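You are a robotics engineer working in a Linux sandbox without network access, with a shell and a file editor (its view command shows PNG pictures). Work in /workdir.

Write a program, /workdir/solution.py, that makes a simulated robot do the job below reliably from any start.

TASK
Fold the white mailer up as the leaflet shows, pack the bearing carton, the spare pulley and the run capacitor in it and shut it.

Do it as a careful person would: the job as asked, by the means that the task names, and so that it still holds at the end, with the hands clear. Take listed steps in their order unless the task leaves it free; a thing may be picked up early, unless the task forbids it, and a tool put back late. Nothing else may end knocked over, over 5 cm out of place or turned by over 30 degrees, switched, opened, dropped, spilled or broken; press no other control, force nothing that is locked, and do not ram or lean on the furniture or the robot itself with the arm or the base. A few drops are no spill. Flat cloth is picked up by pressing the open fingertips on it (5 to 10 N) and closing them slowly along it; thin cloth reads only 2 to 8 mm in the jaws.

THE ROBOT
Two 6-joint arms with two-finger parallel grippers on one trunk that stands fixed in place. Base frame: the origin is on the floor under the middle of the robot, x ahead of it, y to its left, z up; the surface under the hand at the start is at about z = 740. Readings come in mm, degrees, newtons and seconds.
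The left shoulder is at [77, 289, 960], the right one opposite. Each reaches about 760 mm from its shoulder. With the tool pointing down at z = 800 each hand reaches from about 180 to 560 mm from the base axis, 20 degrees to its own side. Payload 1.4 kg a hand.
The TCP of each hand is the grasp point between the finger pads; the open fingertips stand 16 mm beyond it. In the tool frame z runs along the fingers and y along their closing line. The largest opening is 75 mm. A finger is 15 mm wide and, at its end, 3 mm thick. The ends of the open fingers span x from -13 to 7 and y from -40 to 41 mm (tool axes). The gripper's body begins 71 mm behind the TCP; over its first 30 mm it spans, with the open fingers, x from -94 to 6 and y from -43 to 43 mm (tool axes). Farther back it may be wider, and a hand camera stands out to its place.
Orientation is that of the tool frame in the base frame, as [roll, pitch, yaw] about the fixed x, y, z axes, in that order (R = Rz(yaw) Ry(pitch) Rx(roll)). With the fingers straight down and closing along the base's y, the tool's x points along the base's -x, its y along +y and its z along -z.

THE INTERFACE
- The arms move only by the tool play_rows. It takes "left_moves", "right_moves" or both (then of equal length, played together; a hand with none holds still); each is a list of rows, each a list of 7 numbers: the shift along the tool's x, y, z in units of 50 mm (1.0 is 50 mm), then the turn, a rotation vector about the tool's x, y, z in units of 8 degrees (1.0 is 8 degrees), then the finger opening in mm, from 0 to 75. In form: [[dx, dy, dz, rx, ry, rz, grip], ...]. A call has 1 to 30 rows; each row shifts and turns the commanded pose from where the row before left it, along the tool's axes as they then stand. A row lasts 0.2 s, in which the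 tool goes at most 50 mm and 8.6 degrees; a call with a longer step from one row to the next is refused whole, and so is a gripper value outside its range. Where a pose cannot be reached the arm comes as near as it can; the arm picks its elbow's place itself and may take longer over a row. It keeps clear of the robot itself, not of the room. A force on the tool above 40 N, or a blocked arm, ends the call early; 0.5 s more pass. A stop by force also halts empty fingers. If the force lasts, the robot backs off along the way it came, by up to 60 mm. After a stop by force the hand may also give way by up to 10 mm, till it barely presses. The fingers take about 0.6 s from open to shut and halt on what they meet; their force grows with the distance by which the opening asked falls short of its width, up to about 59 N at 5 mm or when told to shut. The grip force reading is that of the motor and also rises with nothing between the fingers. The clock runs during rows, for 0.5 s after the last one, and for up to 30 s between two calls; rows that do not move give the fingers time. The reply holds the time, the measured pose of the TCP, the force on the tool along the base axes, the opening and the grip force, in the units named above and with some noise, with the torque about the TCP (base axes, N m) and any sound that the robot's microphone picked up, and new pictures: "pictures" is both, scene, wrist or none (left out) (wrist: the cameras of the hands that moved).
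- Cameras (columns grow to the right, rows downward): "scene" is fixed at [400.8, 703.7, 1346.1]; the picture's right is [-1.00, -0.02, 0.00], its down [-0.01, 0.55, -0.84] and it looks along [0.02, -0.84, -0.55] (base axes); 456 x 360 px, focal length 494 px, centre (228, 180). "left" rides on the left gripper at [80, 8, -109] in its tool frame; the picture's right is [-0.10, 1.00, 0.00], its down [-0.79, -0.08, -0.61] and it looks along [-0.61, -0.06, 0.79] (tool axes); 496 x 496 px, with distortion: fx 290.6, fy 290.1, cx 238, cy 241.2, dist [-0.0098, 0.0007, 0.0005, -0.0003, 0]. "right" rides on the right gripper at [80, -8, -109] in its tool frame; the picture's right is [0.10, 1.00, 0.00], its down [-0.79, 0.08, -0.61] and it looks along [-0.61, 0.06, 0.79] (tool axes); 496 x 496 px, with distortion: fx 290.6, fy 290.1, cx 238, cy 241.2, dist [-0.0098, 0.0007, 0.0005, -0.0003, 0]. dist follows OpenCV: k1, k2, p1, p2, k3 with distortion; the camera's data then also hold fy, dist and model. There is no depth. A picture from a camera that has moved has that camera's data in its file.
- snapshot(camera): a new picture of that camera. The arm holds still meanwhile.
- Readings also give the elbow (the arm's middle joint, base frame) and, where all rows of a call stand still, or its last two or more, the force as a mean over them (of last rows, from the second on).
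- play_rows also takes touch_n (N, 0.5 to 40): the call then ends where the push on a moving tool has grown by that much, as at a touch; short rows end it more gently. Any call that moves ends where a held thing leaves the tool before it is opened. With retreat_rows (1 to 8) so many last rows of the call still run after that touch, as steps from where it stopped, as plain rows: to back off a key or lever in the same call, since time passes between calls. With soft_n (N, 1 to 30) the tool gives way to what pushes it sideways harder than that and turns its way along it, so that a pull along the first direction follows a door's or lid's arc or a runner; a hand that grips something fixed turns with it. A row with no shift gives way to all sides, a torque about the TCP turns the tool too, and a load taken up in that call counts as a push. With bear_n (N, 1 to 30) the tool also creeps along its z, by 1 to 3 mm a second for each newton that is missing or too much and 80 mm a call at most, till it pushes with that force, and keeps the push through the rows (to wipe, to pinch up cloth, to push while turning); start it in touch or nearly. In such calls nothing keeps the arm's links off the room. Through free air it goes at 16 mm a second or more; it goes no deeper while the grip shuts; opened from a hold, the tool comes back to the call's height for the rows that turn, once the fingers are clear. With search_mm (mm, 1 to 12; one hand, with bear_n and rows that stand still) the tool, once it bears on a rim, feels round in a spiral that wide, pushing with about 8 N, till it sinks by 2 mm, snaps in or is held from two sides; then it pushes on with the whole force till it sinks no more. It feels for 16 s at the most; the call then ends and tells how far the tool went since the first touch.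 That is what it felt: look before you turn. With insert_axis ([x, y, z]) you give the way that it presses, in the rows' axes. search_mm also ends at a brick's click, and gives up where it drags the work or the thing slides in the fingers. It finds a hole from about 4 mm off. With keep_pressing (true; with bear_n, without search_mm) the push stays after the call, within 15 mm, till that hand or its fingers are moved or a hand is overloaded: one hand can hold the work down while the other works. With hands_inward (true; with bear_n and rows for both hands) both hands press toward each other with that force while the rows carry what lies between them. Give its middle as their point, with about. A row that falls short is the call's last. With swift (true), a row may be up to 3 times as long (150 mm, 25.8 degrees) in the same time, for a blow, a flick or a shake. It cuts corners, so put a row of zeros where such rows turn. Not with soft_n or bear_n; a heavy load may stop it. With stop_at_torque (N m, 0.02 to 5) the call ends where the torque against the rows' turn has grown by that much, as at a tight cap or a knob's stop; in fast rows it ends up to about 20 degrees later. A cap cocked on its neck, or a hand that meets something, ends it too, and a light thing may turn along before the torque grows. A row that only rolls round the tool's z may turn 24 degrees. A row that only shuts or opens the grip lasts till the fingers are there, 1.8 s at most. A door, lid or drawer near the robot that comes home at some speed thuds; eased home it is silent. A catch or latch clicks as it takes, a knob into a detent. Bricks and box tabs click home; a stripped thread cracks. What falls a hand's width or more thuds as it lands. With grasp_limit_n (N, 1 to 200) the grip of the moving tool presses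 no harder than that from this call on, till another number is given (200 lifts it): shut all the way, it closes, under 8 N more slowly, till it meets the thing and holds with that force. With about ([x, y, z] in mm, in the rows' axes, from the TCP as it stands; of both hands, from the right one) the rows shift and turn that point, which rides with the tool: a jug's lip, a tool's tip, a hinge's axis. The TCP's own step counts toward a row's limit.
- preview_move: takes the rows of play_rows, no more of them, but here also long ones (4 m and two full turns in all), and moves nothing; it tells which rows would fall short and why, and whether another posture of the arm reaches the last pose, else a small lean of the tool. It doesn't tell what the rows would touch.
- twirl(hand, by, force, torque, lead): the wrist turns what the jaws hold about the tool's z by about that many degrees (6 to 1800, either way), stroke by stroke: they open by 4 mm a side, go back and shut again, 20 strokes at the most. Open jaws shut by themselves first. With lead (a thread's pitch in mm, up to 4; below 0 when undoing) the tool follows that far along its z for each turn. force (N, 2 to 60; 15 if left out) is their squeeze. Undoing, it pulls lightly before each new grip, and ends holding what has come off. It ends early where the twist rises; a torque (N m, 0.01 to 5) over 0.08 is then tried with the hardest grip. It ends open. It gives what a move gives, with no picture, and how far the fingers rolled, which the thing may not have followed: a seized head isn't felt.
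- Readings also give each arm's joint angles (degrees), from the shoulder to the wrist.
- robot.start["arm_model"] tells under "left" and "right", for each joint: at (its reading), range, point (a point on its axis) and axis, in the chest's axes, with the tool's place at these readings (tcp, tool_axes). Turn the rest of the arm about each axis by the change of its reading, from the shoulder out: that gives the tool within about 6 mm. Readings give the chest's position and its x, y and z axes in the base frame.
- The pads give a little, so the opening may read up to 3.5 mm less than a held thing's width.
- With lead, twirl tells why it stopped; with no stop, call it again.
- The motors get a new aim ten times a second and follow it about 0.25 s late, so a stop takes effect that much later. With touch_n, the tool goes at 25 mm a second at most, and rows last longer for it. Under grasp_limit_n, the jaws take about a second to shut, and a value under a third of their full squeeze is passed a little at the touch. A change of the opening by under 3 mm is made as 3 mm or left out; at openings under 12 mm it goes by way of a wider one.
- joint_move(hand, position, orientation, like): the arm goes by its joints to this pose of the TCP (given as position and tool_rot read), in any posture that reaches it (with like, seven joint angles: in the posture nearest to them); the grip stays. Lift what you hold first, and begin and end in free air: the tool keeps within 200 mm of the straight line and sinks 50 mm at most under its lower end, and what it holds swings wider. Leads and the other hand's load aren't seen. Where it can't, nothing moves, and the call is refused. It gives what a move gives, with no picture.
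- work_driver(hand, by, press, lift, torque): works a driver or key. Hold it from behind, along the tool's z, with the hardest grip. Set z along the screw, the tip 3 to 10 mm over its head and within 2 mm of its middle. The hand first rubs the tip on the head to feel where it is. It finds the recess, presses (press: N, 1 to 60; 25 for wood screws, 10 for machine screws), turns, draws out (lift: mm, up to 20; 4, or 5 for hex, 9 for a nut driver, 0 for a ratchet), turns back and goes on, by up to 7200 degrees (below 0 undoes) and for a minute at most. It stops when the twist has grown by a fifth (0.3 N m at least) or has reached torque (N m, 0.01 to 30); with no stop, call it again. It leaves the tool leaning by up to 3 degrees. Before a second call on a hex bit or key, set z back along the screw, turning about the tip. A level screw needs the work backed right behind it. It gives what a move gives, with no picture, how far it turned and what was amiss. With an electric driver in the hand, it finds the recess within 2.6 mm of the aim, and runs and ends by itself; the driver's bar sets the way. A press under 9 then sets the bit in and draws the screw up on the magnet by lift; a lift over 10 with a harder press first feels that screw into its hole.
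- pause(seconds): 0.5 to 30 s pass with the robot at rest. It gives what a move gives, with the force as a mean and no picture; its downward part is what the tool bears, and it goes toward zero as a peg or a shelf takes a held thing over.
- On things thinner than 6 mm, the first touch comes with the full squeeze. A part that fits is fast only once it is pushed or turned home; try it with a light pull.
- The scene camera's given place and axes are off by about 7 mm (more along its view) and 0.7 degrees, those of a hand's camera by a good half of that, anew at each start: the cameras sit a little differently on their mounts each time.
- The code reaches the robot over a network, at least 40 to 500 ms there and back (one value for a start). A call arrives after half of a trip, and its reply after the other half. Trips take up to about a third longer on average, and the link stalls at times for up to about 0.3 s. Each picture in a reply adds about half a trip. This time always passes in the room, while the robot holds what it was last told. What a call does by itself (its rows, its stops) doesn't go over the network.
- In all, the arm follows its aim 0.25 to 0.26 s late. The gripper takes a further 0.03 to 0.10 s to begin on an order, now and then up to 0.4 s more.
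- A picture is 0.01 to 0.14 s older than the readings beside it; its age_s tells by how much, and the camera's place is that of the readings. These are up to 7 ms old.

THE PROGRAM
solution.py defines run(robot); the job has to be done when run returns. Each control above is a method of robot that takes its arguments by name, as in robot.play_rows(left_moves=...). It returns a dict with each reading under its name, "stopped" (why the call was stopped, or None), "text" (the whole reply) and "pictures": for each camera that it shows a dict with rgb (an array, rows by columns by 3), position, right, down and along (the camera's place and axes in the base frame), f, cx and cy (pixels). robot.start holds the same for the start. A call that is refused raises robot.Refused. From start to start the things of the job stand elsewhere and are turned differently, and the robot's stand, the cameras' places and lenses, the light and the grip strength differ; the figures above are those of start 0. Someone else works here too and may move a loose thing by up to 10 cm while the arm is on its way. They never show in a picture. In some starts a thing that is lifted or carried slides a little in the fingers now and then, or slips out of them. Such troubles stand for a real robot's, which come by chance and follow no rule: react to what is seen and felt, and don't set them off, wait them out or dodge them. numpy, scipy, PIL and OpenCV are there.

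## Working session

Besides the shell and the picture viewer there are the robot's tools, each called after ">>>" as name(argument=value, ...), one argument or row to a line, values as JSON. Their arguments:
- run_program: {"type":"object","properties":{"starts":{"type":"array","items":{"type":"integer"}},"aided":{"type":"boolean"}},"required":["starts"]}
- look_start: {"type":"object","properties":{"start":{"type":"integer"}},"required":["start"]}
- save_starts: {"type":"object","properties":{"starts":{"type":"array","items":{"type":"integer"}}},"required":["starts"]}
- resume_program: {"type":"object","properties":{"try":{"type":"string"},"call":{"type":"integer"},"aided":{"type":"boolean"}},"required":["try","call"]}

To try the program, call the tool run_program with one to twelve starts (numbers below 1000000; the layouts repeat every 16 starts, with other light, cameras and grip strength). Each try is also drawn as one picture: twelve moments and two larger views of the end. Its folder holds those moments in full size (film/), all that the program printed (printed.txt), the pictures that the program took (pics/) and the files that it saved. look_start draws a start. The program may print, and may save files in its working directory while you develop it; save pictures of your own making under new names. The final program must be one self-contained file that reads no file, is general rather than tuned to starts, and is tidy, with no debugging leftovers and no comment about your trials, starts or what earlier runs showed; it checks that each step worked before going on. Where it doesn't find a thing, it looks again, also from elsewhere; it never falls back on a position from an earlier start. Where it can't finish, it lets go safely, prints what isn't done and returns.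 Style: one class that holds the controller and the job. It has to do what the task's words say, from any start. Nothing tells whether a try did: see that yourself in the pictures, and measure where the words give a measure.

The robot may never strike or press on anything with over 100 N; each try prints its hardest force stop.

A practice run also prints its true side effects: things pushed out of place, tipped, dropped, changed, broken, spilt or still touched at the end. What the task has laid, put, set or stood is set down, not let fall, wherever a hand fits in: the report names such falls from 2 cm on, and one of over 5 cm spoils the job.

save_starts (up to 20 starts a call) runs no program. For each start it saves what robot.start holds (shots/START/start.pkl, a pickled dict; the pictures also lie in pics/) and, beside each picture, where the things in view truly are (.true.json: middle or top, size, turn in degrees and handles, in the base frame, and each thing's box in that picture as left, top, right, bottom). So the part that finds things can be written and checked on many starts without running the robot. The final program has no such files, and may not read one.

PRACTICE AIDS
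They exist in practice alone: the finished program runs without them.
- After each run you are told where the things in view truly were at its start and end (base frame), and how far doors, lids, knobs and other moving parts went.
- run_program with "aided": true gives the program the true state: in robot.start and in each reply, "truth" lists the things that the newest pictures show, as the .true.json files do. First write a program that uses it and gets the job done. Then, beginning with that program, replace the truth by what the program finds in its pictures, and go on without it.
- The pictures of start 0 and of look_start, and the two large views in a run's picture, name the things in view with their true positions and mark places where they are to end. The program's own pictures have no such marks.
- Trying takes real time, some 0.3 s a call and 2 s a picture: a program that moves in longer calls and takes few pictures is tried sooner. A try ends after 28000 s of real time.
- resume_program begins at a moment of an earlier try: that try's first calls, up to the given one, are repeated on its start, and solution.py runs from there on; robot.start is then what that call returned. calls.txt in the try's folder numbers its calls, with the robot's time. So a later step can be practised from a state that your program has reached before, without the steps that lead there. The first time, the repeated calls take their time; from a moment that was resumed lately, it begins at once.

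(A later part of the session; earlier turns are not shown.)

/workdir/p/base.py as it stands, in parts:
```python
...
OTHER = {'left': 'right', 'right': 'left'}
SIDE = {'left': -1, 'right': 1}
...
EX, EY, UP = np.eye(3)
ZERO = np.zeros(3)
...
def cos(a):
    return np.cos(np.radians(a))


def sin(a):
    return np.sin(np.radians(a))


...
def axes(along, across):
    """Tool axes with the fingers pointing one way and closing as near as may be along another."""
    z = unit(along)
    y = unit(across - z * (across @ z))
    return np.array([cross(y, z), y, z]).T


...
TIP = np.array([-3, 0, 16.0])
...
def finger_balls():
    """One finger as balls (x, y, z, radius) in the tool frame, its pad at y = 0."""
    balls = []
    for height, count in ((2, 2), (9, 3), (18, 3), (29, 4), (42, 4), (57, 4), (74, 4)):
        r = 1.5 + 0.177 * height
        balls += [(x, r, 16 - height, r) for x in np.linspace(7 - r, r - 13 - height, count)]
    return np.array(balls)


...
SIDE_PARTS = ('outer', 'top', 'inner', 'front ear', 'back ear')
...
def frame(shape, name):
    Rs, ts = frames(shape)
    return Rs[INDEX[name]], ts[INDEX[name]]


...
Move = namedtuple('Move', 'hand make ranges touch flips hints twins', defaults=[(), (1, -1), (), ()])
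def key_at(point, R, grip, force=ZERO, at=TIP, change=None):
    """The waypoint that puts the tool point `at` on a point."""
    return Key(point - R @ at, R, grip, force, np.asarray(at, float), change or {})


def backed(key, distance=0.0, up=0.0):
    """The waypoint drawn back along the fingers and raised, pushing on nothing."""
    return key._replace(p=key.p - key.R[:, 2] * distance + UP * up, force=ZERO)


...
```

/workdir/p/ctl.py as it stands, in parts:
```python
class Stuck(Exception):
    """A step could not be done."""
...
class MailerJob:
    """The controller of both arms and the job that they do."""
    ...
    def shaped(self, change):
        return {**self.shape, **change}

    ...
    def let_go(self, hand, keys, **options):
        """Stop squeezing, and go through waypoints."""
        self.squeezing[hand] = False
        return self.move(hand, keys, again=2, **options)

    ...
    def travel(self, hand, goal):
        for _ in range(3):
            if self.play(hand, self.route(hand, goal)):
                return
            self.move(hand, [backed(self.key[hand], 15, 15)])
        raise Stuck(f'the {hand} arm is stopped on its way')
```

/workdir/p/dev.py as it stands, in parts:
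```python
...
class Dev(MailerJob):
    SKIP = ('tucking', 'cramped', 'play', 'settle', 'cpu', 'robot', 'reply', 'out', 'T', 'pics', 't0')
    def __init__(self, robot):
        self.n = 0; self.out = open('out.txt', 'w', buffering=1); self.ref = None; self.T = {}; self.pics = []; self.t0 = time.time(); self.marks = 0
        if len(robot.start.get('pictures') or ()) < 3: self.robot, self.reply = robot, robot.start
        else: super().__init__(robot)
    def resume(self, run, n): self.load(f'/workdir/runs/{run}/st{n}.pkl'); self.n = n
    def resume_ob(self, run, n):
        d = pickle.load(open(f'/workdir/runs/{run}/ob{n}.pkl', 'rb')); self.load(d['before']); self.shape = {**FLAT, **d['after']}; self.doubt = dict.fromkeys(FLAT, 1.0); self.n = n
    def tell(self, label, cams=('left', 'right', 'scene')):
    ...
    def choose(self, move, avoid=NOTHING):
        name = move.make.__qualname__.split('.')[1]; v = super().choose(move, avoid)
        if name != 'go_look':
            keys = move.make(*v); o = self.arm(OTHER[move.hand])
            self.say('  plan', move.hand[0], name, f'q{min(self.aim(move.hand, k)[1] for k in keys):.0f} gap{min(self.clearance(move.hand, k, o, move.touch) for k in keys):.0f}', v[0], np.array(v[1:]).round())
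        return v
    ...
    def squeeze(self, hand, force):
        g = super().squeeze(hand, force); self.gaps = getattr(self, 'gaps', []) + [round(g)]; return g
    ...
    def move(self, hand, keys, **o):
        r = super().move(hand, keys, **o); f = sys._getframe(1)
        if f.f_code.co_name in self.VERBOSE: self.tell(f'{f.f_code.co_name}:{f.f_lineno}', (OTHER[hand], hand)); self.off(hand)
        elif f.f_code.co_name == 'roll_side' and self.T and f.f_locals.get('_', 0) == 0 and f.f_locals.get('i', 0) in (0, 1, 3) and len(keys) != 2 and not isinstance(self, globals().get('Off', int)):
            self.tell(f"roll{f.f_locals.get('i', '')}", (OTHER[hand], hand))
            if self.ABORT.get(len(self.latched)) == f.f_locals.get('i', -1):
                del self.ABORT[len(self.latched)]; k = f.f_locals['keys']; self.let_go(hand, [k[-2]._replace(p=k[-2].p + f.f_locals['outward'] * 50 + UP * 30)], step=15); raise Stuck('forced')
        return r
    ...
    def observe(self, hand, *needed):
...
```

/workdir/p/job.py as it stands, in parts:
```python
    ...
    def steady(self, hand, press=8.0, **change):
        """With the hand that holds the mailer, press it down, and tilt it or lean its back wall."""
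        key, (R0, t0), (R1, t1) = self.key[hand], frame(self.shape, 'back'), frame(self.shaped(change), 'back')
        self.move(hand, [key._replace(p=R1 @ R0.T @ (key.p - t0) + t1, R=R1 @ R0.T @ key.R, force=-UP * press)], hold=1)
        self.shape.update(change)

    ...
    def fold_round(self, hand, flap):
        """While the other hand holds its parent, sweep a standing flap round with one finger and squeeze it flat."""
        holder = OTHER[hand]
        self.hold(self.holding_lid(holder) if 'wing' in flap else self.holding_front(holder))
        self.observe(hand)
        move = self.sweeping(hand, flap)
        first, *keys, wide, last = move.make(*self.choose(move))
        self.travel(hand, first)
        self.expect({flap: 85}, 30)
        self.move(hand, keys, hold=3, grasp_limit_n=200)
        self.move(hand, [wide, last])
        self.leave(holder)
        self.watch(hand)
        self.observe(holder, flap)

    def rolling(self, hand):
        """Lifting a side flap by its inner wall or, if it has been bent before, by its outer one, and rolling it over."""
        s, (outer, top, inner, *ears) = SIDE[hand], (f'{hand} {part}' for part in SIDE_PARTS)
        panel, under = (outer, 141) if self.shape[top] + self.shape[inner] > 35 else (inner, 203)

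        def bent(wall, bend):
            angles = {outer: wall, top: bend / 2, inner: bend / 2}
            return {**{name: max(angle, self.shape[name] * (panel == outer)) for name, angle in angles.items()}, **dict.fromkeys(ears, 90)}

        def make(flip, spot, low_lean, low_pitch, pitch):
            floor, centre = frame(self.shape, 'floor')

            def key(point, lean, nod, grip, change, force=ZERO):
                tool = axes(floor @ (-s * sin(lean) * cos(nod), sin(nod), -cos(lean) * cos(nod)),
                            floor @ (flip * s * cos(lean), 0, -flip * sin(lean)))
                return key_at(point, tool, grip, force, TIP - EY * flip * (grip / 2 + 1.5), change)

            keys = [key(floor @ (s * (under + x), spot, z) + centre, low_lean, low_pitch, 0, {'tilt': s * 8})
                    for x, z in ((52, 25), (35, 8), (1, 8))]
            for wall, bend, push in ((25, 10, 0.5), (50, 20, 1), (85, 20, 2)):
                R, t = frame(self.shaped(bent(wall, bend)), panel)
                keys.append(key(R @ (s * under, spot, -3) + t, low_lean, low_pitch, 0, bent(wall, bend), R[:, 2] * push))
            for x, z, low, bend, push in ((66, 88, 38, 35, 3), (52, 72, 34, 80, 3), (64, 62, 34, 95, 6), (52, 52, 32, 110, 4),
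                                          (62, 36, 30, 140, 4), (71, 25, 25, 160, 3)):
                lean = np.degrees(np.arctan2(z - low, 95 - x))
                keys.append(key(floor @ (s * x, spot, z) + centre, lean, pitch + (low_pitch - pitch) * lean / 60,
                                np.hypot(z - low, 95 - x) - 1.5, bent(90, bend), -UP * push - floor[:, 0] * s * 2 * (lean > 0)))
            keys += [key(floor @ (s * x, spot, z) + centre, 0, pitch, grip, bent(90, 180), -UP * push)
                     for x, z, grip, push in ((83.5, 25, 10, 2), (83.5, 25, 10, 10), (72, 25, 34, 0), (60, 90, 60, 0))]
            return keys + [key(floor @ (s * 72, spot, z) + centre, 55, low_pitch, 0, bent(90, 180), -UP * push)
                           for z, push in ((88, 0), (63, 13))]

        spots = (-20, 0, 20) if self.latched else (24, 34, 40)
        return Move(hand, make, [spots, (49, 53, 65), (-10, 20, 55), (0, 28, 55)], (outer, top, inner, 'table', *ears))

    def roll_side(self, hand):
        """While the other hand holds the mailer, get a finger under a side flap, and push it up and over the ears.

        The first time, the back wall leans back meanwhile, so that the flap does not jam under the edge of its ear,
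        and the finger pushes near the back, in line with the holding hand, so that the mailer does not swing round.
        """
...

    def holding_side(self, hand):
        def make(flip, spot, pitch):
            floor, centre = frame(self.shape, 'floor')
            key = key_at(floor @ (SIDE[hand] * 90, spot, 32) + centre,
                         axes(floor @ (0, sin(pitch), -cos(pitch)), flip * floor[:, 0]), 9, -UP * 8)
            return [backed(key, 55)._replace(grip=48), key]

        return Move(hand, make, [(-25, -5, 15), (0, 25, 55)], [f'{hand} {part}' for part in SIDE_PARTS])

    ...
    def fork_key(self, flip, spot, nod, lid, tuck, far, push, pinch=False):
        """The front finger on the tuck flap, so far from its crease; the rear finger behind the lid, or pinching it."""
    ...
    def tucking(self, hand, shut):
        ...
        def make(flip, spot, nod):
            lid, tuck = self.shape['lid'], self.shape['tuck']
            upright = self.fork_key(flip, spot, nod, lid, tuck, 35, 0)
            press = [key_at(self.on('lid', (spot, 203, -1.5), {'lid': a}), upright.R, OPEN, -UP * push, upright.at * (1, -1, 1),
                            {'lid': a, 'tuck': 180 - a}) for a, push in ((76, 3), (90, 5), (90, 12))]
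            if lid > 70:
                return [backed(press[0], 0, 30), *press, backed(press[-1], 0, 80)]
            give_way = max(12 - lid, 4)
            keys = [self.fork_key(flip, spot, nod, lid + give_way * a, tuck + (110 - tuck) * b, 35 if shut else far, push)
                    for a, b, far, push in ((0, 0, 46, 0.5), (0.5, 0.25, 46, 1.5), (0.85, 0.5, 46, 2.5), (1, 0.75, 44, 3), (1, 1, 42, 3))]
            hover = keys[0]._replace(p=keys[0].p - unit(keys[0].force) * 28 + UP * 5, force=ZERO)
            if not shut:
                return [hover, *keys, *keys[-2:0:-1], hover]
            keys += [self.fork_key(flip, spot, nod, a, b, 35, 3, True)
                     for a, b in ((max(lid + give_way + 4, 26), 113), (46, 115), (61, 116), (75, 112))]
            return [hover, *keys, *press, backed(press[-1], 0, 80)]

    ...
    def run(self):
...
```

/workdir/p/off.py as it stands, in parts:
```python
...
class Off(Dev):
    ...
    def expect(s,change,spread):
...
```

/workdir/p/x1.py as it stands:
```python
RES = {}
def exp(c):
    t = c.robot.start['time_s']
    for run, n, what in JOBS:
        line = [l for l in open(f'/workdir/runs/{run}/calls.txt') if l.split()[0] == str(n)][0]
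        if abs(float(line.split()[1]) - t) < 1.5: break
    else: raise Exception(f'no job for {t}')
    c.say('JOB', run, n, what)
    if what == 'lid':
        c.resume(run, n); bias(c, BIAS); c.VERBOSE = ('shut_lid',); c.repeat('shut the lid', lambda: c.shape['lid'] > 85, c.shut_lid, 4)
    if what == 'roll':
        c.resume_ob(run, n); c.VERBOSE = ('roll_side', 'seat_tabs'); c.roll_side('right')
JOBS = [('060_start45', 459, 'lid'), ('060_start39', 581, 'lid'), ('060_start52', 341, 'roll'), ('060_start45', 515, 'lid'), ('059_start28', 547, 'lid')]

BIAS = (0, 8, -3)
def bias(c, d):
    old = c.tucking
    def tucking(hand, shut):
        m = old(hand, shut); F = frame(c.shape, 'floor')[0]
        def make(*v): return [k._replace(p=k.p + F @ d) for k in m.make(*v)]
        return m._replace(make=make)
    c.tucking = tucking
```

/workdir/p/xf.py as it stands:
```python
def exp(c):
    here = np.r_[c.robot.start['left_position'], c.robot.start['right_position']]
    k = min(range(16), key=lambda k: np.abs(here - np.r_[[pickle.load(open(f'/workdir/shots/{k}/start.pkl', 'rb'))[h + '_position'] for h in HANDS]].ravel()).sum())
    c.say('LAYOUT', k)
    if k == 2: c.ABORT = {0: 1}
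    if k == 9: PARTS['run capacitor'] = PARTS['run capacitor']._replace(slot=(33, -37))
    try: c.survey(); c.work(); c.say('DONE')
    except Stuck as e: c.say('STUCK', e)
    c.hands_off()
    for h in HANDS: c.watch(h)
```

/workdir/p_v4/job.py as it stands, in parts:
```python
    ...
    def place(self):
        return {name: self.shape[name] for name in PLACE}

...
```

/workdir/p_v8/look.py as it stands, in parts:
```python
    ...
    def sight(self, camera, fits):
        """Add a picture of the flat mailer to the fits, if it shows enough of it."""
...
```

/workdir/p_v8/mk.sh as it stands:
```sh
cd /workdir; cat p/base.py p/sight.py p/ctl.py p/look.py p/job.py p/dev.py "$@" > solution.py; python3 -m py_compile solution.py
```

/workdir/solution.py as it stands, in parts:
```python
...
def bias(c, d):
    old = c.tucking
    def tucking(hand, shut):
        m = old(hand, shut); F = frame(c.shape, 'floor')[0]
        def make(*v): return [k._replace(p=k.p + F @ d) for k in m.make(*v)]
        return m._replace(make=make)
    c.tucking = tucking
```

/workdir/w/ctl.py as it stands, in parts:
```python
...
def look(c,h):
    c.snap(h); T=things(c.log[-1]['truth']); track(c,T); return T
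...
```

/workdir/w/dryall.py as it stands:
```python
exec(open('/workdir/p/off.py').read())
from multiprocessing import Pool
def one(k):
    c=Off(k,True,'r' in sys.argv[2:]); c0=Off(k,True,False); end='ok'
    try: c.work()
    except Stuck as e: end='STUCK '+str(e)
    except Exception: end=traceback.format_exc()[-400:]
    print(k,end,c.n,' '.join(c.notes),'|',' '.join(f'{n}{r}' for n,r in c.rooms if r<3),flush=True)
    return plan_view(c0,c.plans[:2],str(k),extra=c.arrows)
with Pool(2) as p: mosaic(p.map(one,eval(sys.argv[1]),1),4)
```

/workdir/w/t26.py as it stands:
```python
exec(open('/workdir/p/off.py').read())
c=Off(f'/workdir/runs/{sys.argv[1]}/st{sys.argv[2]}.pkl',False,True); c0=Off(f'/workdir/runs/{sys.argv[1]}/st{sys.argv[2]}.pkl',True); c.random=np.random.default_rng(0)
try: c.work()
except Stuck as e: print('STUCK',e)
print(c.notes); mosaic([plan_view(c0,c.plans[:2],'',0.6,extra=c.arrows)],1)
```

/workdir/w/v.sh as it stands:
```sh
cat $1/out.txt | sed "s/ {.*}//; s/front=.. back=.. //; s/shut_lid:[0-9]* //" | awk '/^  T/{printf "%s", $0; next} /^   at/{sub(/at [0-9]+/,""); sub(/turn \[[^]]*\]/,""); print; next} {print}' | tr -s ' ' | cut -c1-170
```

```bash
cd /workdir && python3 - <<'E'
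s=open('p/job.py').read()
a=s.index('    def rolling'); b=s.index('    def holding_side')
new='''    def rolling(self, hand):
        """Lifting a side flap, unless it has been rolled before and stands, then rolling it over and seating it."""
        s, (outer, top, inner, *ears) = SIDE[hand], (f'{hand} {part}' for part in SIDE_PARTS)

        def bent(wall, bend):
            return {outer: wall, top: bend / 2, inner: bend / 2, **dict.fromkeys(ears, 90)}

        def make(flip, spot, low_lean, low_pitch, pitch):
            floor, centre = frame(self.shape, 'floor')

            def key(point, lean, nod, grip, change, force=ZERO):
                tool = axes(floor @ (-s * sin(lean) * cos(nod), sin(nod), -cos(lean) * cos(nod)),
                            floor @ (flip * s * cos(lean), 0, -flip * sin(lean)))
                return key_at(point, tool, grip, force, TIP - EY * flip * (grip / 2 + 1.5), change)

            lift = [key(floor @ (s * x, spot, z) + centre, low_lean, low_pitch, 0, {'tilt': s * 8})
                    for x, z in ((255, 25), (238, 8), (204, 8))]
            for wall, bend, push in ((25, 10, 0.5), (50, 20, 1), (85, 20, 2)):
                R, t = frame(self.shaped(bent(wall, bend)), inner)
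                lift.append(key(R @ (s * 203, spot, -3) + t, low_lean, low_pitch, 0, bent(wall, bend), R[:, 2] * push))
            keys = []
            for x, z, low, bend, push in ((66, 88, 38, 35, 3), (52, 72, 34, 80, 3), (64, 62, 34, 95, 6), (52, 52, 32, 110, 4),
                                          (62, 36, 30, 140, 4), (71, 25, 25, 160, 3)):
                lean = np.degrees(np.arctan2(z - low, 95 - x))
                keys.append(key(floor @ (s * x, spot, z) + centre, lean, pitch + (low_pitch - pitch) * lean / 60,
                                np.hypot(z - low, 95 - x) - 1.5, bent(90, bend), -UP * push - floor[:, 0] * s * 2 * (lean > 0)))
            if self.shape[top] + self.shape[inner] > 35:
                lift = [keys[0]._replace(p=keys[0].p + floor @ (s * 95, 0, -18), force=ZERO, change={})]
            keys += [key(floor @ (s * x, spot, z) + centre, 0, pitch, grip, bent(90, 180), -UP * push)
                     for x, z, grip, push in ((83.5, 25, 10, 2), (72, 25, 34, 0), (60, 90, 60, 0))]
            keys += [key(floor @ (s * 72, spot, z) + centre, 55, low_pitch, 0, bent(90, 180), -UP * push)
                     for z, push in ((88, 0), (63, 13))]
            return lift + keys

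        spots = (-20, 0, 20) if self.latched else (24, 34, 40)
        return Move(hand, make, [spots, (49, 53, 65), (-10, 20, 55), (0, 28, 55)], (outer, top, inner, 'table', *ears))

    def roll_side(self, hand):
        """While the other hand holds the mailer, get a finger under a side flap, and push it up and over the ears.

        The first time, the back wall leans back meanwhile, so that the flap does not jam under the edge of its ear,
        and the finger pushes near the back, in line with the holding hand, so that the mailer does not swing round.
        """
        s, holder = SIDE[hand], OTHER[hand]
        for _ in range(3):
            self.observe(hand)
            move, upright = self.rolling(hand), self.shape['back']
            first, *keys = move.make(*self.choose(move))
            lift, roll, seat = keys[:-11], keys[-11:-5], keys[-5:]
            self.travel(hand, first)
            self.expect({f'{hand} outer': 45, f'{hand} top': 35, f'{hand} inner': 40}, 28)
            self.steady(holder, 3 if lift else 8, tilt=s * 8 * bool(lift), back=upright - 6 * (not self.latched))
            if lift:
                self.move(hand, lift[:2], again=1)
                self.steady(holder, tilt=0.0)
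                self.move(hand, lift[2:], step=5, grasp_limit_n=200)
            for i, key in enumerate(roll):
                self.move(hand, [key], hold=1, grasp_limit_n=200)
                if i == 1 and not self.latched:
                    self.steady(holder, back=upright)
            self.seat_tabs(hand, *seat)
            if self.clicks:
                self.latched.append(hand)
                self.shape.update(keys[-1].change, front=88, back=89)
                self.doubt.update(dict.fromkeys(keys[-1].change, 2))
                return
            self.move(hand, [backed(self.key[hand], 50)], step=15)
            self.expect(self.place(), 14)
        raise Stuck(f'the tabs of the {hand} wall do not catch')

    def seat_tabs(self, hand, shut, wide, above, over, on_top):
        """Squeeze a rolled side wall and stroke it down, ever harder till its tabs click into the floor; then press its top."""
        for height, grip, push in ((0, 1, 10), (8, 1, 14), (14, 10, 22)):
            key = backed(shut, 0, height)._replace(force=shut.force)
            self.move(hand, [key])
            if self.squeeze(hand, 200) < 5.5:
                self.let_go(hand, [wide, above], step=15)
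                return
            self.squeeze(hand, grip)
            self.move(hand, [key._replace(force=-UP * push)], hold=4)
            if self.clicks > 1:
                break
            self.let_go(hand, [key._replace(grip=18)], hold=1)
            if self.clicks > 1:
                break
        self.let_go(hand, [wide, above, over], step=15, grasp_limit_n=200)
        self.move(hand, [on_top], hold=2)
        self.let_go(hand, [over], step=15)

'''
s=s[:a]+new+s[b:]
s=s.replace("""            self.travel(hand, first)
            self.expect({f'{hand} outer': 45""","""            self.travel(hand, first)
            self.clicks = 0
            self.expect({f'{hand} outer': 45""")
s=s.replace("""            keys += [self.fork_key(flip, spot, nod, a, b, 35, 3, True)
""","""            keys += [self.fork_key(flip, spot, nod, a, b, 35, 3, True)._replace(touch=('front',))
""")
open('p/job.py','w').write(s)
s=open('p/dev.py').read()
s=s.replace("""f.f_locals.get('i', 0) in (0, 1, 3) and len(keys) != 2 and""","""f.f_locals.get('i', -1) in (0, 1, 3) and""").replace("and f.f_locals.get('_', 0) == 0 ","")
s=s.replace("""k = f.f_locals['keys']; self.let_go(hand, [k[-2]._replace(p=k[-2].p + f.f_locals['outward'] * 50 + UP * 30)], step=15)""","""self.let_go(hand, [backed(self.key[hand], 70, 20)], step=15)""")
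open('p/dev.py','w').write(s)
E
grep -n "clicks" p/*.py | cut -c1-150; python3 w/t26.py 060_start45 459 | head -30
```

```text
p/ctl.py:20:        self.clicks = self.body_margin = 0
p/ctl.py:96:        self.clicks += sum(heard.count('click') for heard in re.findall('heard:.*', self.reply['text']))
p/job.py:402:            self.clicks = 0
p/job.py:414:            if self.clicks:
p/job.py:433:            if self.clicks > 1:
p/job.py:436:            if self.clicks > 1:
p/off.py:32:        s.key[hand]=s.key[hand]._replace(grip=g); s.squeezing[hand]=True; s.clicks+=2; return g
== 460 shut the lid (0s)
  plan l holding_lid [2.4 7.2] -1 [21.  50.2 -1.7]
== 472 shut the lid (3s)
  plan r tucking [1.5 6.9] 1 [ -0.3 -20. ]
== 487 shut the lid (6s)
  plan r tucking [1.8 6.9] -1 [  0.2 -22.2]
[]
```

```bash
cd /workdir && python3 - <<'E'
s=open('p/job.py').read()
s=s.replace("""            self.clicks = 0
            self.expect({f'{hand} outer': 45""","""            self.expect({f'{hand} outer': 45""")
s=s.replace("""        s, holder = SIDE[hand], OTHER[hand]
        for _ in range(3):""","""        s, holder, self.clicks = SIDE[hand], OTHER[hand], 0
        for _ in range(3):""")
open('p/job.py','w').write(s)
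s=open('p/x1.py').read()
s=s.replace("c.VERBOSE = ('roll_side', 'seat_tabs'); c.roll_side('right')","c.VERBOSE = ('roll_side', 'seat_tabs'); nolatch(c); c.roll_side('right')")
s+='''
def nolatch(c):
    old = c.seat_tabs; n = [0]
    def seat_tabs(hand, shut, wide, above, over, on_top):
        n[0] += 1
        if n[0] > 1: return old(hand, shut, wide, above, over, on_top)
        c.let_go(hand, [wide, above, over], step=15, grasp_limit_n=200); c.move(hand, [on_top], hold=2); c.let_go(hand, [over], step=15)
    c.seat_tabs = seat_tabs
'''
open('p/x1.py','w').write(s)
E
sed -i "s/SKIP = ('tucking',/SKIP = ('seat_tabs', 'tucking',/" p/dev.py; sh p/mk.sh p/x1.py
```

```text
(no output)
```

>>> resume_program(
  try="060_start52",
  call=341,
  aided=true,
)

```text
start 52: the program ran to its end; ended at 996 s after 97 calls; force stops 0; side effects: sk box left back ear is still touched; picture: runs/071_start52/film.png
truly, at the start (base frame, mm): white mailer middle [317.0, 68.0, 741.0], turned -61.0 degrees; bearing carton middle [414.0, 365.0, 749.0], turned -73.0 degrees; white mailer inside top [320.0, 70.0, 743.0], turned -61.0 degrees; spare pulley middle [397.0, 460.0, 749.0], turned -124.0 degrees; run capacitor middle [531.0, 350.0, 750.0], turned 167.0 degrees; white mailer front wall middle [238.0, 23.0, 741.0], turned to 0.0 degrees (shut 90.0, open 0.0); white mailer right front ear middle [296.0, -77.0, 741.0], turned to -0.0 degrees (shut 90.0, open 0.0); white mailer right outer wall middle [378.0, -41.0, 741.0], turned to -0.0 degrees (shut 90.0, open 0.0); white mailer left front ear middle [182.0, 125.0, 741.0], turned to -0.0 degrees (shut 90.0, open 0.0); white mailer left outer wall middle [255.0, 176.0, 741.0], turned to -0.0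 degrees (shut 90.0, open 0.0); white mailer back wall middle [396.0, 112.0, 741.0], turned to -0.0 degrees (shut 90.0, open 0.0); white mailer left inner wall middle [221.0, 237.0, 741.0], turned to 0.0 degrees (shut 90.0, open 0.0); white mailer right wall top middle [395.0, -72.0, 741.0], turned to 0.0 degrees (shut 90.0, open 0.0); white mailer left wall top middle [238.0, 207.0, 741.0], turned to 0.0 degrees (shut 90.0, open 0.0); white mailer right back ear middle [452.0, 10.0, 741.0], turned to 0.0 degrees (shut 90.0, open 0.0); white mailer left back ear middle [337.0, 213.0, 741.0], turned to 0.0 degrees (shut 90.0, open 0.0)
truly, at the end (base frame, mm): white mailer middle [377.0, 207.0, 742.0], turned -74.0 degrees; white mailer inside top [381.0, 209.0, 743.0], turned -74.0 degrees; spare pulley middle [417.0, 521.0, 749.0], turned -119.0 degrees; run capacitor middle [490.0, 478.0, 750.0], turned -177.0 degrees; white mailer left back ear middle [383.0, 307.0, 773.0], turned to 81.6 degrees (shut 90.0, open 0.0); white mailer right wall top middle [403.0, 121.0, 804.0], turned to 92.7 degrees (shut 90.0, open 0.0); white mailer left outer wall middle [342.0, 327.0, 742.0], turned to 0.3 degrees (shut 90.0, open 0.0); white mailer left front ear middle [319.0, 284.0, 773.0], turned to 90.4 degrees (shut 90.0, open 0.0); white mailer right inner wall middle [401.0, 125.0, 773.0], turned to 86.7 degrees (shut 90.0, open 0.0); white mailer right outer wall middle [403.0, 118.0, 773.0], turned to 89.6 degrees (shut 90.0, open 0.0); white mailer right front ear middle [370.0, 111.0, 773.0], turned to 89.5 degrees (shut 90.0, open 0.0); white mailer left wall top middle [332.0, 361.0, 742.0], turned to -0.0 degrees (shut 90.0, open 0.0); white mailer right lid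 wing middle [468.0, 124.0, 863.0], turned to 0.4 degrees (shut 90.0, open 0.0); white mailer left lid wing middle [409.0, 327.0, 862.0], turned to -0.0 degrees (shut 90.0, open 0.0); white mailer back wall middle [435.0, 224.0, 773.0], turned to 87.9 degrees (shut 90.0, open 0.0); white mailer front wall middle [319.0, 191.0, 773.0], turned to 87.9 degrees (shut 90.0, open 0.0)
truly, parts that move: white mailer front wall turns from 90 (shut) to 0 (open) degrees: 0 at the start, 0 to 88.7 on the way, 87.9 at the end; white mailer right front ear turns from 90 (shut) to 0 (open) degrees: -0 at the start, -0 to 126.5 on the way, 89.5 at the end; white mailer right outer wall turns from 90 (shut) to 0 (open) degrees: -0 at the start, -1.3 to 91.5 on the way, 89.6 at the end; white mailer left front ear turns from 90 (shut) to 0 (open) degrees: -0 at the start, -0 to 90.6 on the way, 90.4 at the end; white mailer left outer wall turns from 90 (shut) to 0 (open) degrees: -0 at the start, -0 to 7.2 on the way, 0.3 at the end; white mailer back wall turns from 90 (shut) to 0 (open) degrees: -0 at the start, -0 to 88.6 on the way, 87.9 at the end; white mailer left inner wall turns from 90 (shut) to 0 (open) degrees: 0 at the start, 0 to 0 on the way, -0 at the end; white mailer right wall top turns from 90 (shut) to 0 (open) degrees: 0 at the start, 0 to 92.7 on the way, 92.7 at the end
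```

```bash
cd /workdir && sh w/v.sh runs/071* | head -60
```

```text
JOB 060_start52 341 roll
# 343 r 2 [366 211 -85] lfe=91 lbe=91 rfe=81 rbe=80 g[2]
 plan r rolling q9 gap2 -1 [33. 49. 47. 43.]
 T 349 roll_side:1732 [367 213 -84] lfe=91 lbe=90 lo=7 rbe=80 [210.1 33.9 -35.5] [210.1 33.9 -35.5] F [ 3.4 0.6 -0.5] gap 0.0
 T 354 roll_side:1734 [366 212 -85] back=83 lfe=91 lbe=91 rfe=90 rbe=90 ro=90 rt=8 ri=6 [ 88.5 30.3 111.9] [ 88.5 30.3 111.9] F [1.5 0.2 1.3] gap 0.0
 T 357 roll_side:1736 [366 212 -85] back=83 lfe=91 lbe=91 rfe=99 rbe=101 ro=92 rt=49 ri=12 [68.6 31.5 84.8] [98.2 31.5 36.3] F [ 3.2 -0.2 2.9] gap 56.8
 T 360 roll_side:1736 [366 212 -85] back=83 lfe=91 lbe=91 rfe=99 rbe=99 ro=91 rt=80 ri=18 [54.7 31.8 67.4] [97. 31.6 30.9] F [2.6 0.1 2.1] gap 55.9
 T 364 roll_side:1736 [365 213 -85] back=88 lfe=91 lbe=92 rfe=89 rbe=89 ro=88 rt=79 ri=54 [66.9 26.1 51.5] [97.7 26. 26. ] F [-0.4 1.2 2.6] gap 40.0
 T 367 roll_side:1736 [365 214 -86] lfe=91 lbe=92 rfe=89 rbe=89 ro=88 rt=82 ri=55 [53. 21.7 39.7] [95.6 22.1 20.8] F [ 1.5 -0.2 2. ] gap 46.6
 T 370 roll_side:1736 [364 214 -86] lfe=91 rfe=89 rbe=89 ro=89 rt=84 ri=74 [63.1 20.3 25.2] [93.1 20.8 20. ] F [ 1.4 -1.1 1.3] gap 30.4
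 T 373 roll_side:1736 [365 214 -85] back=88 lfe=91 lbe=92 rfe=89 rbe=90 ro=89 rt=85 ri=82 [71.3 24.6 19. ] [94.4 24.8 18.9] F [ 0.9 -0.8 1.5] gap 23.1
TXT 375 stopped in row 7 (right hand): the arm was blocked; the commanded pose is now the measured one
 T 379 seat_tabs:2319 [365 212 -85] back=88 lfe=91 lbe=91 rfe=81 rbe=85 ro=48 rt=58 ri=51 [61.1 30.5 81.3] [61.1 30.5 81.3] F [-0.1 0.6 -0.1] gap 0.0
 T 383 roll_side:1745 [365 212 -84] back=88 lfe=91 lbe=91 rfe=81 rbe=84 ro=43 rt=48 ri=43 [101.9 -3.5 105.6] [101.9 -3.5 105.6] F [ 0. 1.3 -1.1] gap 0.0
# 387 r 3 [365 212 -84] lfe=90 lbe=91 rfe=81 rbe=84 ro=43 rt=48 ri=43 
 plan r rolling q17 gap12 -1 [32. 54. 40. 42.]
 T 393 roll_side:1736 [365 212 -85] back=82 lfe=90 lbe=91 rfe=89 rbe=86 ro=72 rt=59 ri=52 [75.4 23.3 69.9] [105.9 22. 22.5] F [ 4. -2. 2.6] gap 56.3
 T 396 roll_side:1736 [364 212 -84] lfe=90 lbe=91 rfe=126 rbe=91 ro=90 rt=54 ri=56 [56.4 23.5 61.8] [99.6 22.7 25. ] F [ 3.6 -1.2 3.9] gap 56.8
 T 400 roll_side:1736 [366 215 -83] back=88 lfe=90 lbe=91 rfe=108 rbe=89 ro=88 rt=13 ri=105 [64.3 25.7 60.6] [97.2 26.2 31.9] F [ 4.7 -4. 9.3] gap 43.6
 T 403 roll_side:1736 [368 218 -82] back=88 lfe=90 lbe=90 rfe=89 rbe=89 ro=85 rt=46 ri=90 [52.8 23.8 43.9] [94.6 24.2 24.6] F [1.3 0.5 0.8] gap 46.0
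 T 406 roll_side:1736 [367 218 -82] lfe=90 lbe=91 rfe=89 rbe=89 ro=88 rt=58 ri=98 [60.4 18.9 25.3] [92.2 19.4 19.5] F [ 0.7 -0.8 0.7] gap 32.3
 T 409 roll_side:1736 [367 218 -82] lfe=90 lbe=91 rfe=90 rbe=90 ro=89 rt=65 ri=106 [73.6 22.2 16.1] [96.3 22.5 16.1] F [-0.2 0.2 1.8] gap 22.7
 T 412 seat_tabs:1753 [367 217 -82] lfe=90 lbe=91 rfe=90 rbe=90 ro=90 rt=68 ri=112 [83.1 23.4 16.4] [92.6 23.5 16.5] F [-1.3 -0.2 1.1] gap 9.5
 T 419 seat_tabs:1758 [367 217 -82] lfe=90 lbe=91 rfe=90 rbe=90 ro=90 rt=70 ri=110 [84.6 21.2 13.7] [93.8 21.4 13.7] F [-1.9 0.3 8.8] gap 9.2
 T 423 seat_tabs:1753 [367 216 -83] lfe=90 lbe=90 rfe=90 rbe=90 ro=90 rt=73 ri=108 [85.2 21.7 18.4] [94.3 21.9 18.4] F [ 0. -1.5 0. ] gap 9.2
 T 430 seat_tabs:1758 [367 214 -83] lfe=90 lbe=90 rfe=90 rbe=90 ro=90 rt=76 ri=104 [88.3 16.2 10.5] [97.5 16.5 10.6] F [-0.6 0.9 10.7] gap 9.2
TXT 431 heard: click, click
TXT 433 stopped in row 7 (right hand): the arm was blocked; the commanded pose is now the measured one
 T 437 seat_tabs:1765 [381 207 -74] front=88 lfe=90 lbe=82 rfe=90 rbe=90 ro=90 rt=93 ri=87 [71.4 25.3 72.8] [71.4 25.3 72.8] F [ 1. -1.2 -0.1] gap 0.0
END 438 206s, in calls 187s
```

```bash
cd /workdir && python3 - <<'E'
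s=open('p/job.py').read()
s=s.replace("""                lift = [keys[0]._replace(p=keys[0].p + floor @ (s * 95, 0, -18), force=ZERO, change={})]
""","""                keys[0] = backed(keys[0], 0, 5)
                lift = [keys[0]._replace(p=keys[0].p + floor @ (s * 95, 0, -20), change={})]
""")
open('p/job.py','w').write(s)
E
timeout 570 python3 w/dryall.py "range(16)" 2>&1 | cut -c1-260
```

```text
0 ok 332 drag s 597>648 drag s 648>545HOP slide[388,-135,-96] drag r 634>498 | r:overbending2
1 ok 353 drag s 549>615 drag r 691>658 drag r 658>518HOP slide[364,-180,-140] slide[372,-165,-88] slide[396,-135,-96] | 
2 ok 348 drag b 537>623 slide[364,-180,-140] drag s 656>517HOP slide[364,-180,-140] slide[388,-150,-96] | l:carrying2
3 ok 343 drag s 696>650 drag s 650>604 slide[364,-165,-136] slide[372,-150,-92] drag r 521>504 | 
4 ok 355 slide[348,75,-52] slide[364,150,-48] drag b 417>498 drag s 428>477 slide[388,210,-84] slide[396,135,-84] | 
5 ok 371 drag b 586>631 slide[340,-195,-140] TROUBLE tilt the back wall up: no room lifting slide[348,-135,-144] slide[364,-165,-136] slide[396,-135,-100] drag b 631>498 | r:lifting-5
6 ok 332 drag s 651>577 slide[364,-180,-140] slide[380,-165,-96] drag b 639>500NO drag b 639>500 | 
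7 ok 331 drag s 707>541 drag b 740>645 slide[388,-150,-96] drag r 578>504 | 
8 ok 344 slide[364,-135,-128] TROUBLE tilt the back wall up: no room lifting slide[364,-105,-124] drag b 387>491 slide[388,150,-84] drag r 330>387 | r:lifting-5
9 ok 356 drag b 703>658 drag b 658>525 drag s 714>636 slide[364,-180,-140] slide[388,-180,-96] drag r 637>508 | 
10 ok 349 drag b 672>636 slide[364,-180,-140] slide[364,-150,-92] drag r 627>527 drag r 527>507 | r:tucking2
11 ok 326 slide[356,-165,-136] slide[388,-150,-96] | r:lifting2 l:carrying2
13 ok 315 slide[364,-180,-140] slide[380,-150,-92] drag r 581>522 | 
12 ok 373 slide[340,0,-61] drag s 428>478 slide[364,150,-48] drag b 383>458 slide[396,195,-80] TROUBLE make the first side wall: the right hand has no room drag r 339>353 slide[380,210,-84] slide[396,135,-84] drag r 353>371 | 
14 ok 399 drag s 698>501 slide[340,-180,-148] TROUBLE tilt the back wall up: no room lifting slide[348,-180,-156] slide[364,-195,-144] drag b 538>537 slide[348,-165,-92] TROUBLE make the second side wall: no room rolling slide[388,-150,-96] drag r 618>499 | r:
15 ok 357 slide[332,60,-73] TROUBLE tilt the back wall up: no room lifting drag s 490>443 slide[364,150,-48] drag r 364>353 slide[388,210,-80] slide[396,135,-84] | l:lifting0
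```

```bash
cd /workdir && sed -i 's/(57, 4), (74, 4)):/(57, 4)):/' p/base.py && timeout 570 python3 w/dryall.py "(5,8,14,15)" 2>&1 | cut -c1-260; sed -n 1,492p p/sight.py | head -250
```

```text
8 ok 349 slide[364,-135,-128] TROUBLE tilt the back wall up: no room lifting slide[364,-105,-124] drag b 387>491 slide[388,150,-84] drag r 330>411 drag r 411>431 | r:lifting-5
5 ok 373 drag b 586>631 slide[340,-195,-140] TROUBLE tilt the back wall up: no room lifting slide[348,-135,-144] slide[364,-165,-136] slide[396,-135,-100] drag b 631>498 | r:lifting-5
14 ok 401 drag s 698>501 slide[340,-180,-148] TROUBLE tilt the back wall up: no room lifting slide[348,-180,-156] slide[364,-195,-144] drag b 538>537 slide[348,-165,-92] TROUBLE make the second side wall: no room rolling slide[388,-150,-96] drag r 618>499 | r:
15 ok 349 slide[332,60,-73] TROUBLE tilt the back wall up: no room lifting drag s 490>443 slide[364,150,-48] drag r 364>353 slide[388,210,-80] slide[396,135,-84] | r:lifting-8


# ---------------------------------------------------------------- pictures

def ramp(value, low, high):
    return np.clip((value - low) / (high - low), 0, 1)


def project(view, points):
    """Pixels and depths of points."""
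    local = (points - view.t) @ view.R
    depth = np.maximum(local[..., 2], 1)
    x, y = local[..., 0] / depth, local[..., 1] / depth
    k1, k2, p1, p2 = view.lens.get('dist', np.zeros(4))[:4]
    r2 = np.minimum(x * x + y * y, 4)
    radial = 1 + r2 * (k1 + k2 * r2)
    u = x * radial + 2 * p1 * x * y + p2 * (r2 + 2 * x * x)
    v = y * radial + 2 * p2 * x * y + p1 * (r2 + 2 * y * y)
    f = view.lens['f']
    return np.stack([f * u + view.lens['cx'], view.lens.get('fy', f) * v + view.lens['cy']], -1), depth


def look_up(image, pixels, outside=0):
    """The values of an image (or a stack of images in its last axis) at pixels."""
    u, v = np.rint(pixels[..., 0]).astype(int), np.rint(pixels[..., 1]).astype(int)
    rows, columns = image.shape[:2]
    return np.where((u >= 0) & (u < columns) & (v >= 0) & (v < rows), image[v % rows, u % columns], outside)


def camera_axes(picture):
    U, _, V = np.linalg.svd(np.c_[picture['right'], picture['down'], picture['along']])
    return U @ V


def make_view(camera, picture, q, t, R, spread, balls, tint):
    """A picture with its camera's true pose, sorted into table, card and dark things.

    `spread` is the doubt about that pose (mm, degrees), `balls` the robot, `tint` the colour of the card.
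    """
    view = SimpleNamespace(camera=camera, lens=picture, q=q, t=t, R=R, spread=np.repeat(spread, 3), strengths={})
    log = np.log(cv2.GaussianBlur(picture['rgb'].astype('f4'), (0, 0), 0.7) + 8)
    view.red, view.blue = log[..., 0], log[..., 2]
    view.warmth = cv2.GaussianBlur(view.red - view.blue, (0, 0), 1) - tint
    view.wood = ramp(view.warmth, 0.22, 0.4)
    view.light = ramp(log[..., 1], np.log(58), np.log(80))
    view.card = (1 - view.wood) * view.light * ramp(view.warmth, -0.5, -0.3)
    view.robot = np.full(view.red.shape, 1e4, 'f4')
    local = (balls[:, :3] - t) @ R
    ring = np.c_[cos(np.arange(0, 360, 30)), sin(np.arange(0, 360, 30))]
    for i in np.argsort(-local[:, 2]):
        centre, radius = balls[i, :3], balls[i, 3] + 2 + local[i, 2] / 150
        if local[i, 2] > radius + 10:
            outline = project(view, centre + radius * ring @ axes(centre - t, R[:, 0])[:, :2].T)[0]
            cv2.fillConvexPoly(view.robot, np.clip(outline, -3000, 3000).astype('i4'), float(local[i, 2]))
    if camera in HANDS:
        view.robot[round(picture['cy'] + 0.3 * picture['f']):] = 0
    return view


# ---------------------------------------------------------------- seeing the mailer

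def rim():
    """Points along the panels' borders: panel, place, the way out, and the crease there (0 at a cut edge)."""
    found = []
    for name, panel in PANELS.items():
        for a, b in zip(panel.outline, np.roll(panel.outline, -1, 0)):
            length = np.linalg.norm(b - a)
            out, count = np.r_[(b - a)[::-1] * (1, -1) / length, 0], round(length / 6)
            for t in (np.arange(count) + 0.5) / max(count, 1):
                point = np.r_[a + (b - a) * t, 0]
                beside = list(PANELS)[(BORDERS @ (*(point + out * 0.5)[:2], 1)).max(1).argmin()]
                crease = INDEX[name] if beside == panel.parent else INDEX[beside] * (PANELS[beside].parent == name)
                notch = name == 'front' and abs(point[0]) < 14 and not crease
                tab = 'inner' in name and abs(point[0]) > 223 and 17 < abs(point[1]) < 45
                if not notch and not tab:
                    found.append((INDEX[name], point, out, crease))
    return [np.array(column) for column in zip(*found)]


def carries(name, other):
    """Whether a crease moves the other panel."""
    return other is not None and (other == name or carries(name, PANELS[other].parent))


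RIM_PANEL, RIM_POINT, RIM_OUT, RIM_CREASE = rim()
CARRIES = np.array([[carries(name, other) for name in PANELS] for other in PANELS])
Edges = namedtuple('Edges', 'panel point pixel normal faint weight')
Fit = namedtuple('Fit', 'score shape doubt views found lost')
DIRECTIONS = 16


def hits(shape, eye, points):
    """Where the rays from an eye through points meet each panel, in mm beyond the point (nan for a miss)."""
    Rs, ts = frames(shape)
    origin, rays = (eye - ts[:, None]) @ Rs, (points - eye) @ Rs
    share = -origin[..., 2] / np.where(rays[..., 2] == 0, 1e-9, rays[..., 2])
    met = origin[..., :2] + rays[..., :2] * share[..., None]
    inside = (BORDERS[..., :2] @ met.transpose(0, 2, 1) + BORDERS[..., 2:]).max(1) < 0
    return np.where(inside & (share > 0), (share - 1) * np.linalg.norm(points - eye, axis=1), np.nan)


def edges(shape, view):
    """The edges that a camera should see.  Their normals point from the card to its darker side, unless faint."""
    Rs, ts = frames(shape)
    R = Rs[RIM_PANEL]
    point, out = np.einsum('nij,nj->ni', R, RIM_POINT) + ts[RIM_PANEL], np.einsum('nij,nj->ni', R, RIM_OUT)
    ray = (view.t - point) / np.linalg.norm(view.t - point, axis=1)[:, None]
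    facing = np.sum(ray * R[..., 2], 1)
    face = R[..., 2] * np.sign(facing)[:, None] * CARD / 2
    cut = RIM_CREASE == 0
    fold = np.array([0, *(shape[name] for name in CREASES)])[RIM_CREASE] * np.sign(facing)
    point = point - out * np.clip(fold / 60, -1.1, 1.5)[:, None]
    band = cut & (np.sum(ray * out, 1) * CARD * view.lens['f'] > 1.2 * np.linalg.norm(view.t - point, axis=1))
    beyond = hits(shape, view.t, point + np.where(band[:, None], -face, face) + out)
    beyond[RIM_PANEL, np.arange(len(point))] = np.nan
    seen = ~(beyond < np.where(RIM_CREASE == np.arange(len(Rs))[:, None], -5, -1)).any(0) & (cut | (np.abs(fold) > 25))
    backed_by_card = ~np.isnan(beyond).all(0)
    near, far = np.flatnonzero(seen), np.flatnonzero(seen & band & backed_by_card)
    i, side = np.r_[near, far], np.r_[np.ones(len(near)), -np.ones(len(far))][:, None]
    point, along = point[i] + face[i] * side, np.cross(out[i], face[i]) * 2 / CARD
    pixel, depth = project(view, point)
    tangent = project(view, point + along)[0] - pixel
    size = np.linalg.norm(tangent, axis=1) + 1e-9
    normal = tangent[:, ::-1] * (1, -1) / size[:, None]
    width = np.sum(normal * (project(view, point + np.where(side > 0, out[i], face[i]))[0] - pixel), 1)
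    normal *= np.where(width < 0, -1, 1)[:, None]
    weight = np.minimum(size, 1.3) * np.where(side[:, 0] > 0, ramp(np.abs(width), 0.05, 0.25), 0.6)
    keep = (look_up(view.robot, pixel) > depth) & (depth > 40) & (weight > 0.05) & (point[:, 2] > TABLE - 2)
    return Edges(*(a[keep] for a in (RIM_PANEL[i], point, pixel, normal, (backed_by_card & ~band)[i], weight)))


def strength(step, card, wood, faint):
    """How well a fall in brightness suits an edge of the card, given what lies on its inner side."""
    return card * np.where(faint, 0.5 * ramp(np.abs(step), 0.02, 0.09) - 0.1, ramp(step, 0.03, 0.17) - 0.3) - 0.7 * wood


def strength_maps(view, slack):
    """For each direction and kind of edge, the best strength within some pixels, at half the picture's size."""
    if slack not in view.strengths:
        if slack > 1:
            kernel = cv2.getStructuringElement(cv2.MORPH_ELLIPSE, (slack + 1, slack + 1))
            maps = [cv2.GaussianBlur(cv2.dilate(m, kernel), (0, 0), slack / 4) for m in strength_maps(view, 1)]
        else:
            gx, gy = (cv2.Sobel(view.blue, -1, *order, scale=-1 / 8) for order in ((1, 0), (0, 1)))
            maps = []
            for faint in (False, True):
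                for a in np.arange(DIRECTIONS) * 360 / DIRECTIONS:
                    c, s = float(cos(a)), float(sin(a))
                    step = gx * c + gy * s
                    step = np.sign(step) * np.maximum(np.abs(step) - 0.7 * np.abs(gy * c - gx * s), 0)
                    card, wood = (np.roll(m, (round(3 * s), round(3 * c)), (0, 1)) for m in (view.card, view.wood))
                    m = cv2.dilate(strength(step, card, wood, faint), np.ones((3, 3)))
                    maps.append(cv2.blur(m, (3, 3))[::2, ::2])
        view.strengths[slack] = np.array(maps, 'f4')
    return view.strengths[slack]


def scores(view, e, pixels, slack):
    """How well the edges suit the picture where they fall on these pixels, give or take `slack` mm."""
    scale = view.lens['f'] / np.median(project(view, e.point)[1]) if len(e.point) else 1
    maps = strength_maps(view, int(2 ** np.clip(np.rint(np.log2(slack * scale)), 0, 4)))
    kind = np.rint(np.arctan2(*e.normal.T[::-1]) / (2 * np.pi) * DIRECTIONS).astype(int) % DIRECTIONS + DIRECTIONS * e.faint
    u, v = (np.clip(np.rint(pixels[..., k] / 2).astype(int), 0, maps.shape[2 - k] - 1) for k in (0, 1))
    return (maps[kind, v, u] * (look_up(view.robot, pixels) > 400)) @ e.weight


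def score(views, shape, slack):
    return sum(scores(view, e, e.pixel, slack) for view in views for e in [edges(shape, view)])


def search_place(views, shape, reach, twist, step, count=1):
    """The best few places for the mailer within a reach and a twist of where it is thought to be."""
    line = np.arange(-(reach // step), reach // step + 1) * step
    shifts = np.array([(x, y, 0) for x in line for y in line if np.hypot(x, y) <= reach + step / 2], 'f4')
    yaws = np.arange(-(twist // (step * 0.45)), twist // (step * 0.45) + 1) * step * 0.45 + shape['yaw']
    table = np.zeros((len(yaws), len(shifts)))
    for row, yaw in zip(table, yaws):
        for view in views:
            e = edges({**shape, 'yaw': yaw}, view)
            e = Edges(*(a[::1 + (len(shifts) > 150) * len(e.point) // 120] for a in e))
            row += scores(view, e, project(view, e.point + shifts[:, None])[0], step * 0.7)
    found = []
    for _ in range(count):
        i, j = np.unravel_index(table.argmax(), table.shape)
        found.append({**shape, 'x': shape['x'] + shifts[j, 0], 'y': shape['y'] + shifts[j, 1], 'yaw': yaws[i]})
        table[np.ix_(np.abs(wrap(yaws - yaws[i])) < step, np.linalg.norm(shifts - shifts[j], axis=1) < 2.5 * step)] = -1e9
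    return found


def search_crease(views, shape, name, expected, spread):
    """The shape with one crease at the angle that suits the pictures best."""
    angles = [a for a in expected + np.arange(-(spread * 2.5 // 4), spread * 2.5 // 4 + 1) * 4 if -30 - 32 * ('wing' in name) < a < 106]
    best = max(angles or [expected], key=lambda a: score(views, {**shape, name: a}, 2.5) - ((a - expected) / spread) ** 2 / 2)
    return {**shape, name: best}


def match(view, e, reach):
    """For each edge, the way along its normal to the best edge in the picture, and that one's strength."""
    offsets = np.arange(-reach - 4, reach + 4.01, 0.5)
    pixels = (e.pixel[:, None, None] + e.normal[:, None, None] * offsets[:, None, None]
              + (e.normal[:, ::-1] * (1, -1))[:, None, None] * np.array([-1.5, 0, 1.5])[:, None])
    blue = map_coordinates(view.blue, [pixels[..., 1], pixels[..., 0]], order=1, mode='nearest').mean(2)
    inner, middle = pixels[:, 2:-14, 1], pixels[:, 8:-8, 1]
    bright = np.exp(blue)
    slope = bright[:, 7:-9] - bright[:, 9:-7]
    slope = np.where(e.faint[:, None], np.abs(slope), slope)
    fit = strength((blue[:, 6:-10] - blue[:, 10:-6]) / 2, look_up(view.card, inner), look_up(view.wood, inner), e.faint[:, None])
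    peak = (slope >= np.roll(slope, 1, 1)) & (slope >= np.roll(slope, -1, 1)) & (look_up(view.robot, middle) > 400)
    peak[:, [0, -1]] = False
    fit = fit * peak
    k, n = np.clip((fit * (1 - 0.3 * np.abs(offsets[8:-8]) / reach)).argmax(1), 1, fit.shape[1] - 2), np.arange(len(fit))
    a, b, c = (slope[n, k + j] for j in (-1, 0, 1))
    return offsets[8:-8][k] + 0.5 * np.clip((a - c) / (2 * (a - 2 * b + c) - 1e-6), -1, 1), np.maximum(fit[n, k], 0)


def levers(shape, view, e):
    """Pixels that the edges move per mm or degree of the shape's values and of the camera's pose."""
    pull = np.array([np.sum((project(view, e.point + d * 0.1)[0] - e.pixel) * e.normal, 1) * 10 for d in np.eye(3)]).T

    def about(point):
        return np.radians(np.cross(e.point - point, pull))

    Rs, ts = frames(shape)
    columns = [pull[:, 0], pull[:, 1], about(ts[0])[:, 2], *np.zeros((2, len(pull)))]
    for i, (name, panel) in list(enumerate(PANELS.items()))[1:]:
        moved = CARRIES[e.panel, i] - shape['tipped'] * (name == 'back')
        columns.append(about(Rs[i] @ panel.hinge + ts[i]) @ Rs[i] @ cross(panel.out, UP) * moved)
    return np.array(columns).T, -np.c_[pull, about(view.t)]


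def refine(views, shape, expected, spread, reaches=(8, 5, 3, 3)):
    """Fit the shape and the cameras' poses to the edges.

    The fit holds the doubt left in the shape's values, the views with their poses corrected,
    the share of the sharp edges that were found, and the panels whose edges were not.
    """
    views, n = [copy(view) for view in views], len(FLAT)
    prior = 1 / np.r_[[spread[name] for name in FLAT], np.ravel([view.spread for view in views])] ** 2
    origin = np.array([expected[name] for name in FLAT])
    x = np.r_[np.array([shape[name] for name in FLAT]) - origin, np.zeros(6 * len(views))]
    for reach in reaches:
        parts = []
        for i, view in enumerate(views):
            e = edges(shape, view)
            miss, fit = match(view, e, reach)
            J = np.zeros((len(miss), len(x)))
            J[:, :n], J[:, n + 6 * i:n + 6 * i + 6] = levers(shape, view, e)
            lit = look_up(np.maximum(view.light, view.wood), e.pixel - 3 * e.normal)
            parts.append((J, miss, fit * e.weight, e.weight * ~e.faint * lit, e.panel))
        J, miss, weight, sharp, panel = (np.concatenate(a) for a in zip(*parts))
```

```bash
cd /workdir && rm -rf p_v9 && cp -r p p_v9 && cat > p/mkfinal.sh <<'E'
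cd /workdir; { cat p/base.py p/sight.py p/ctl.py p/look.py p/job.py; printf '\n\ndef run(robot):\n    MailerJob(robot).run()\n'; } > solution.py; python3 -m py_compile solution.py
E
sh p/mk.sh p/xf.py
```

```text
(no output)
```

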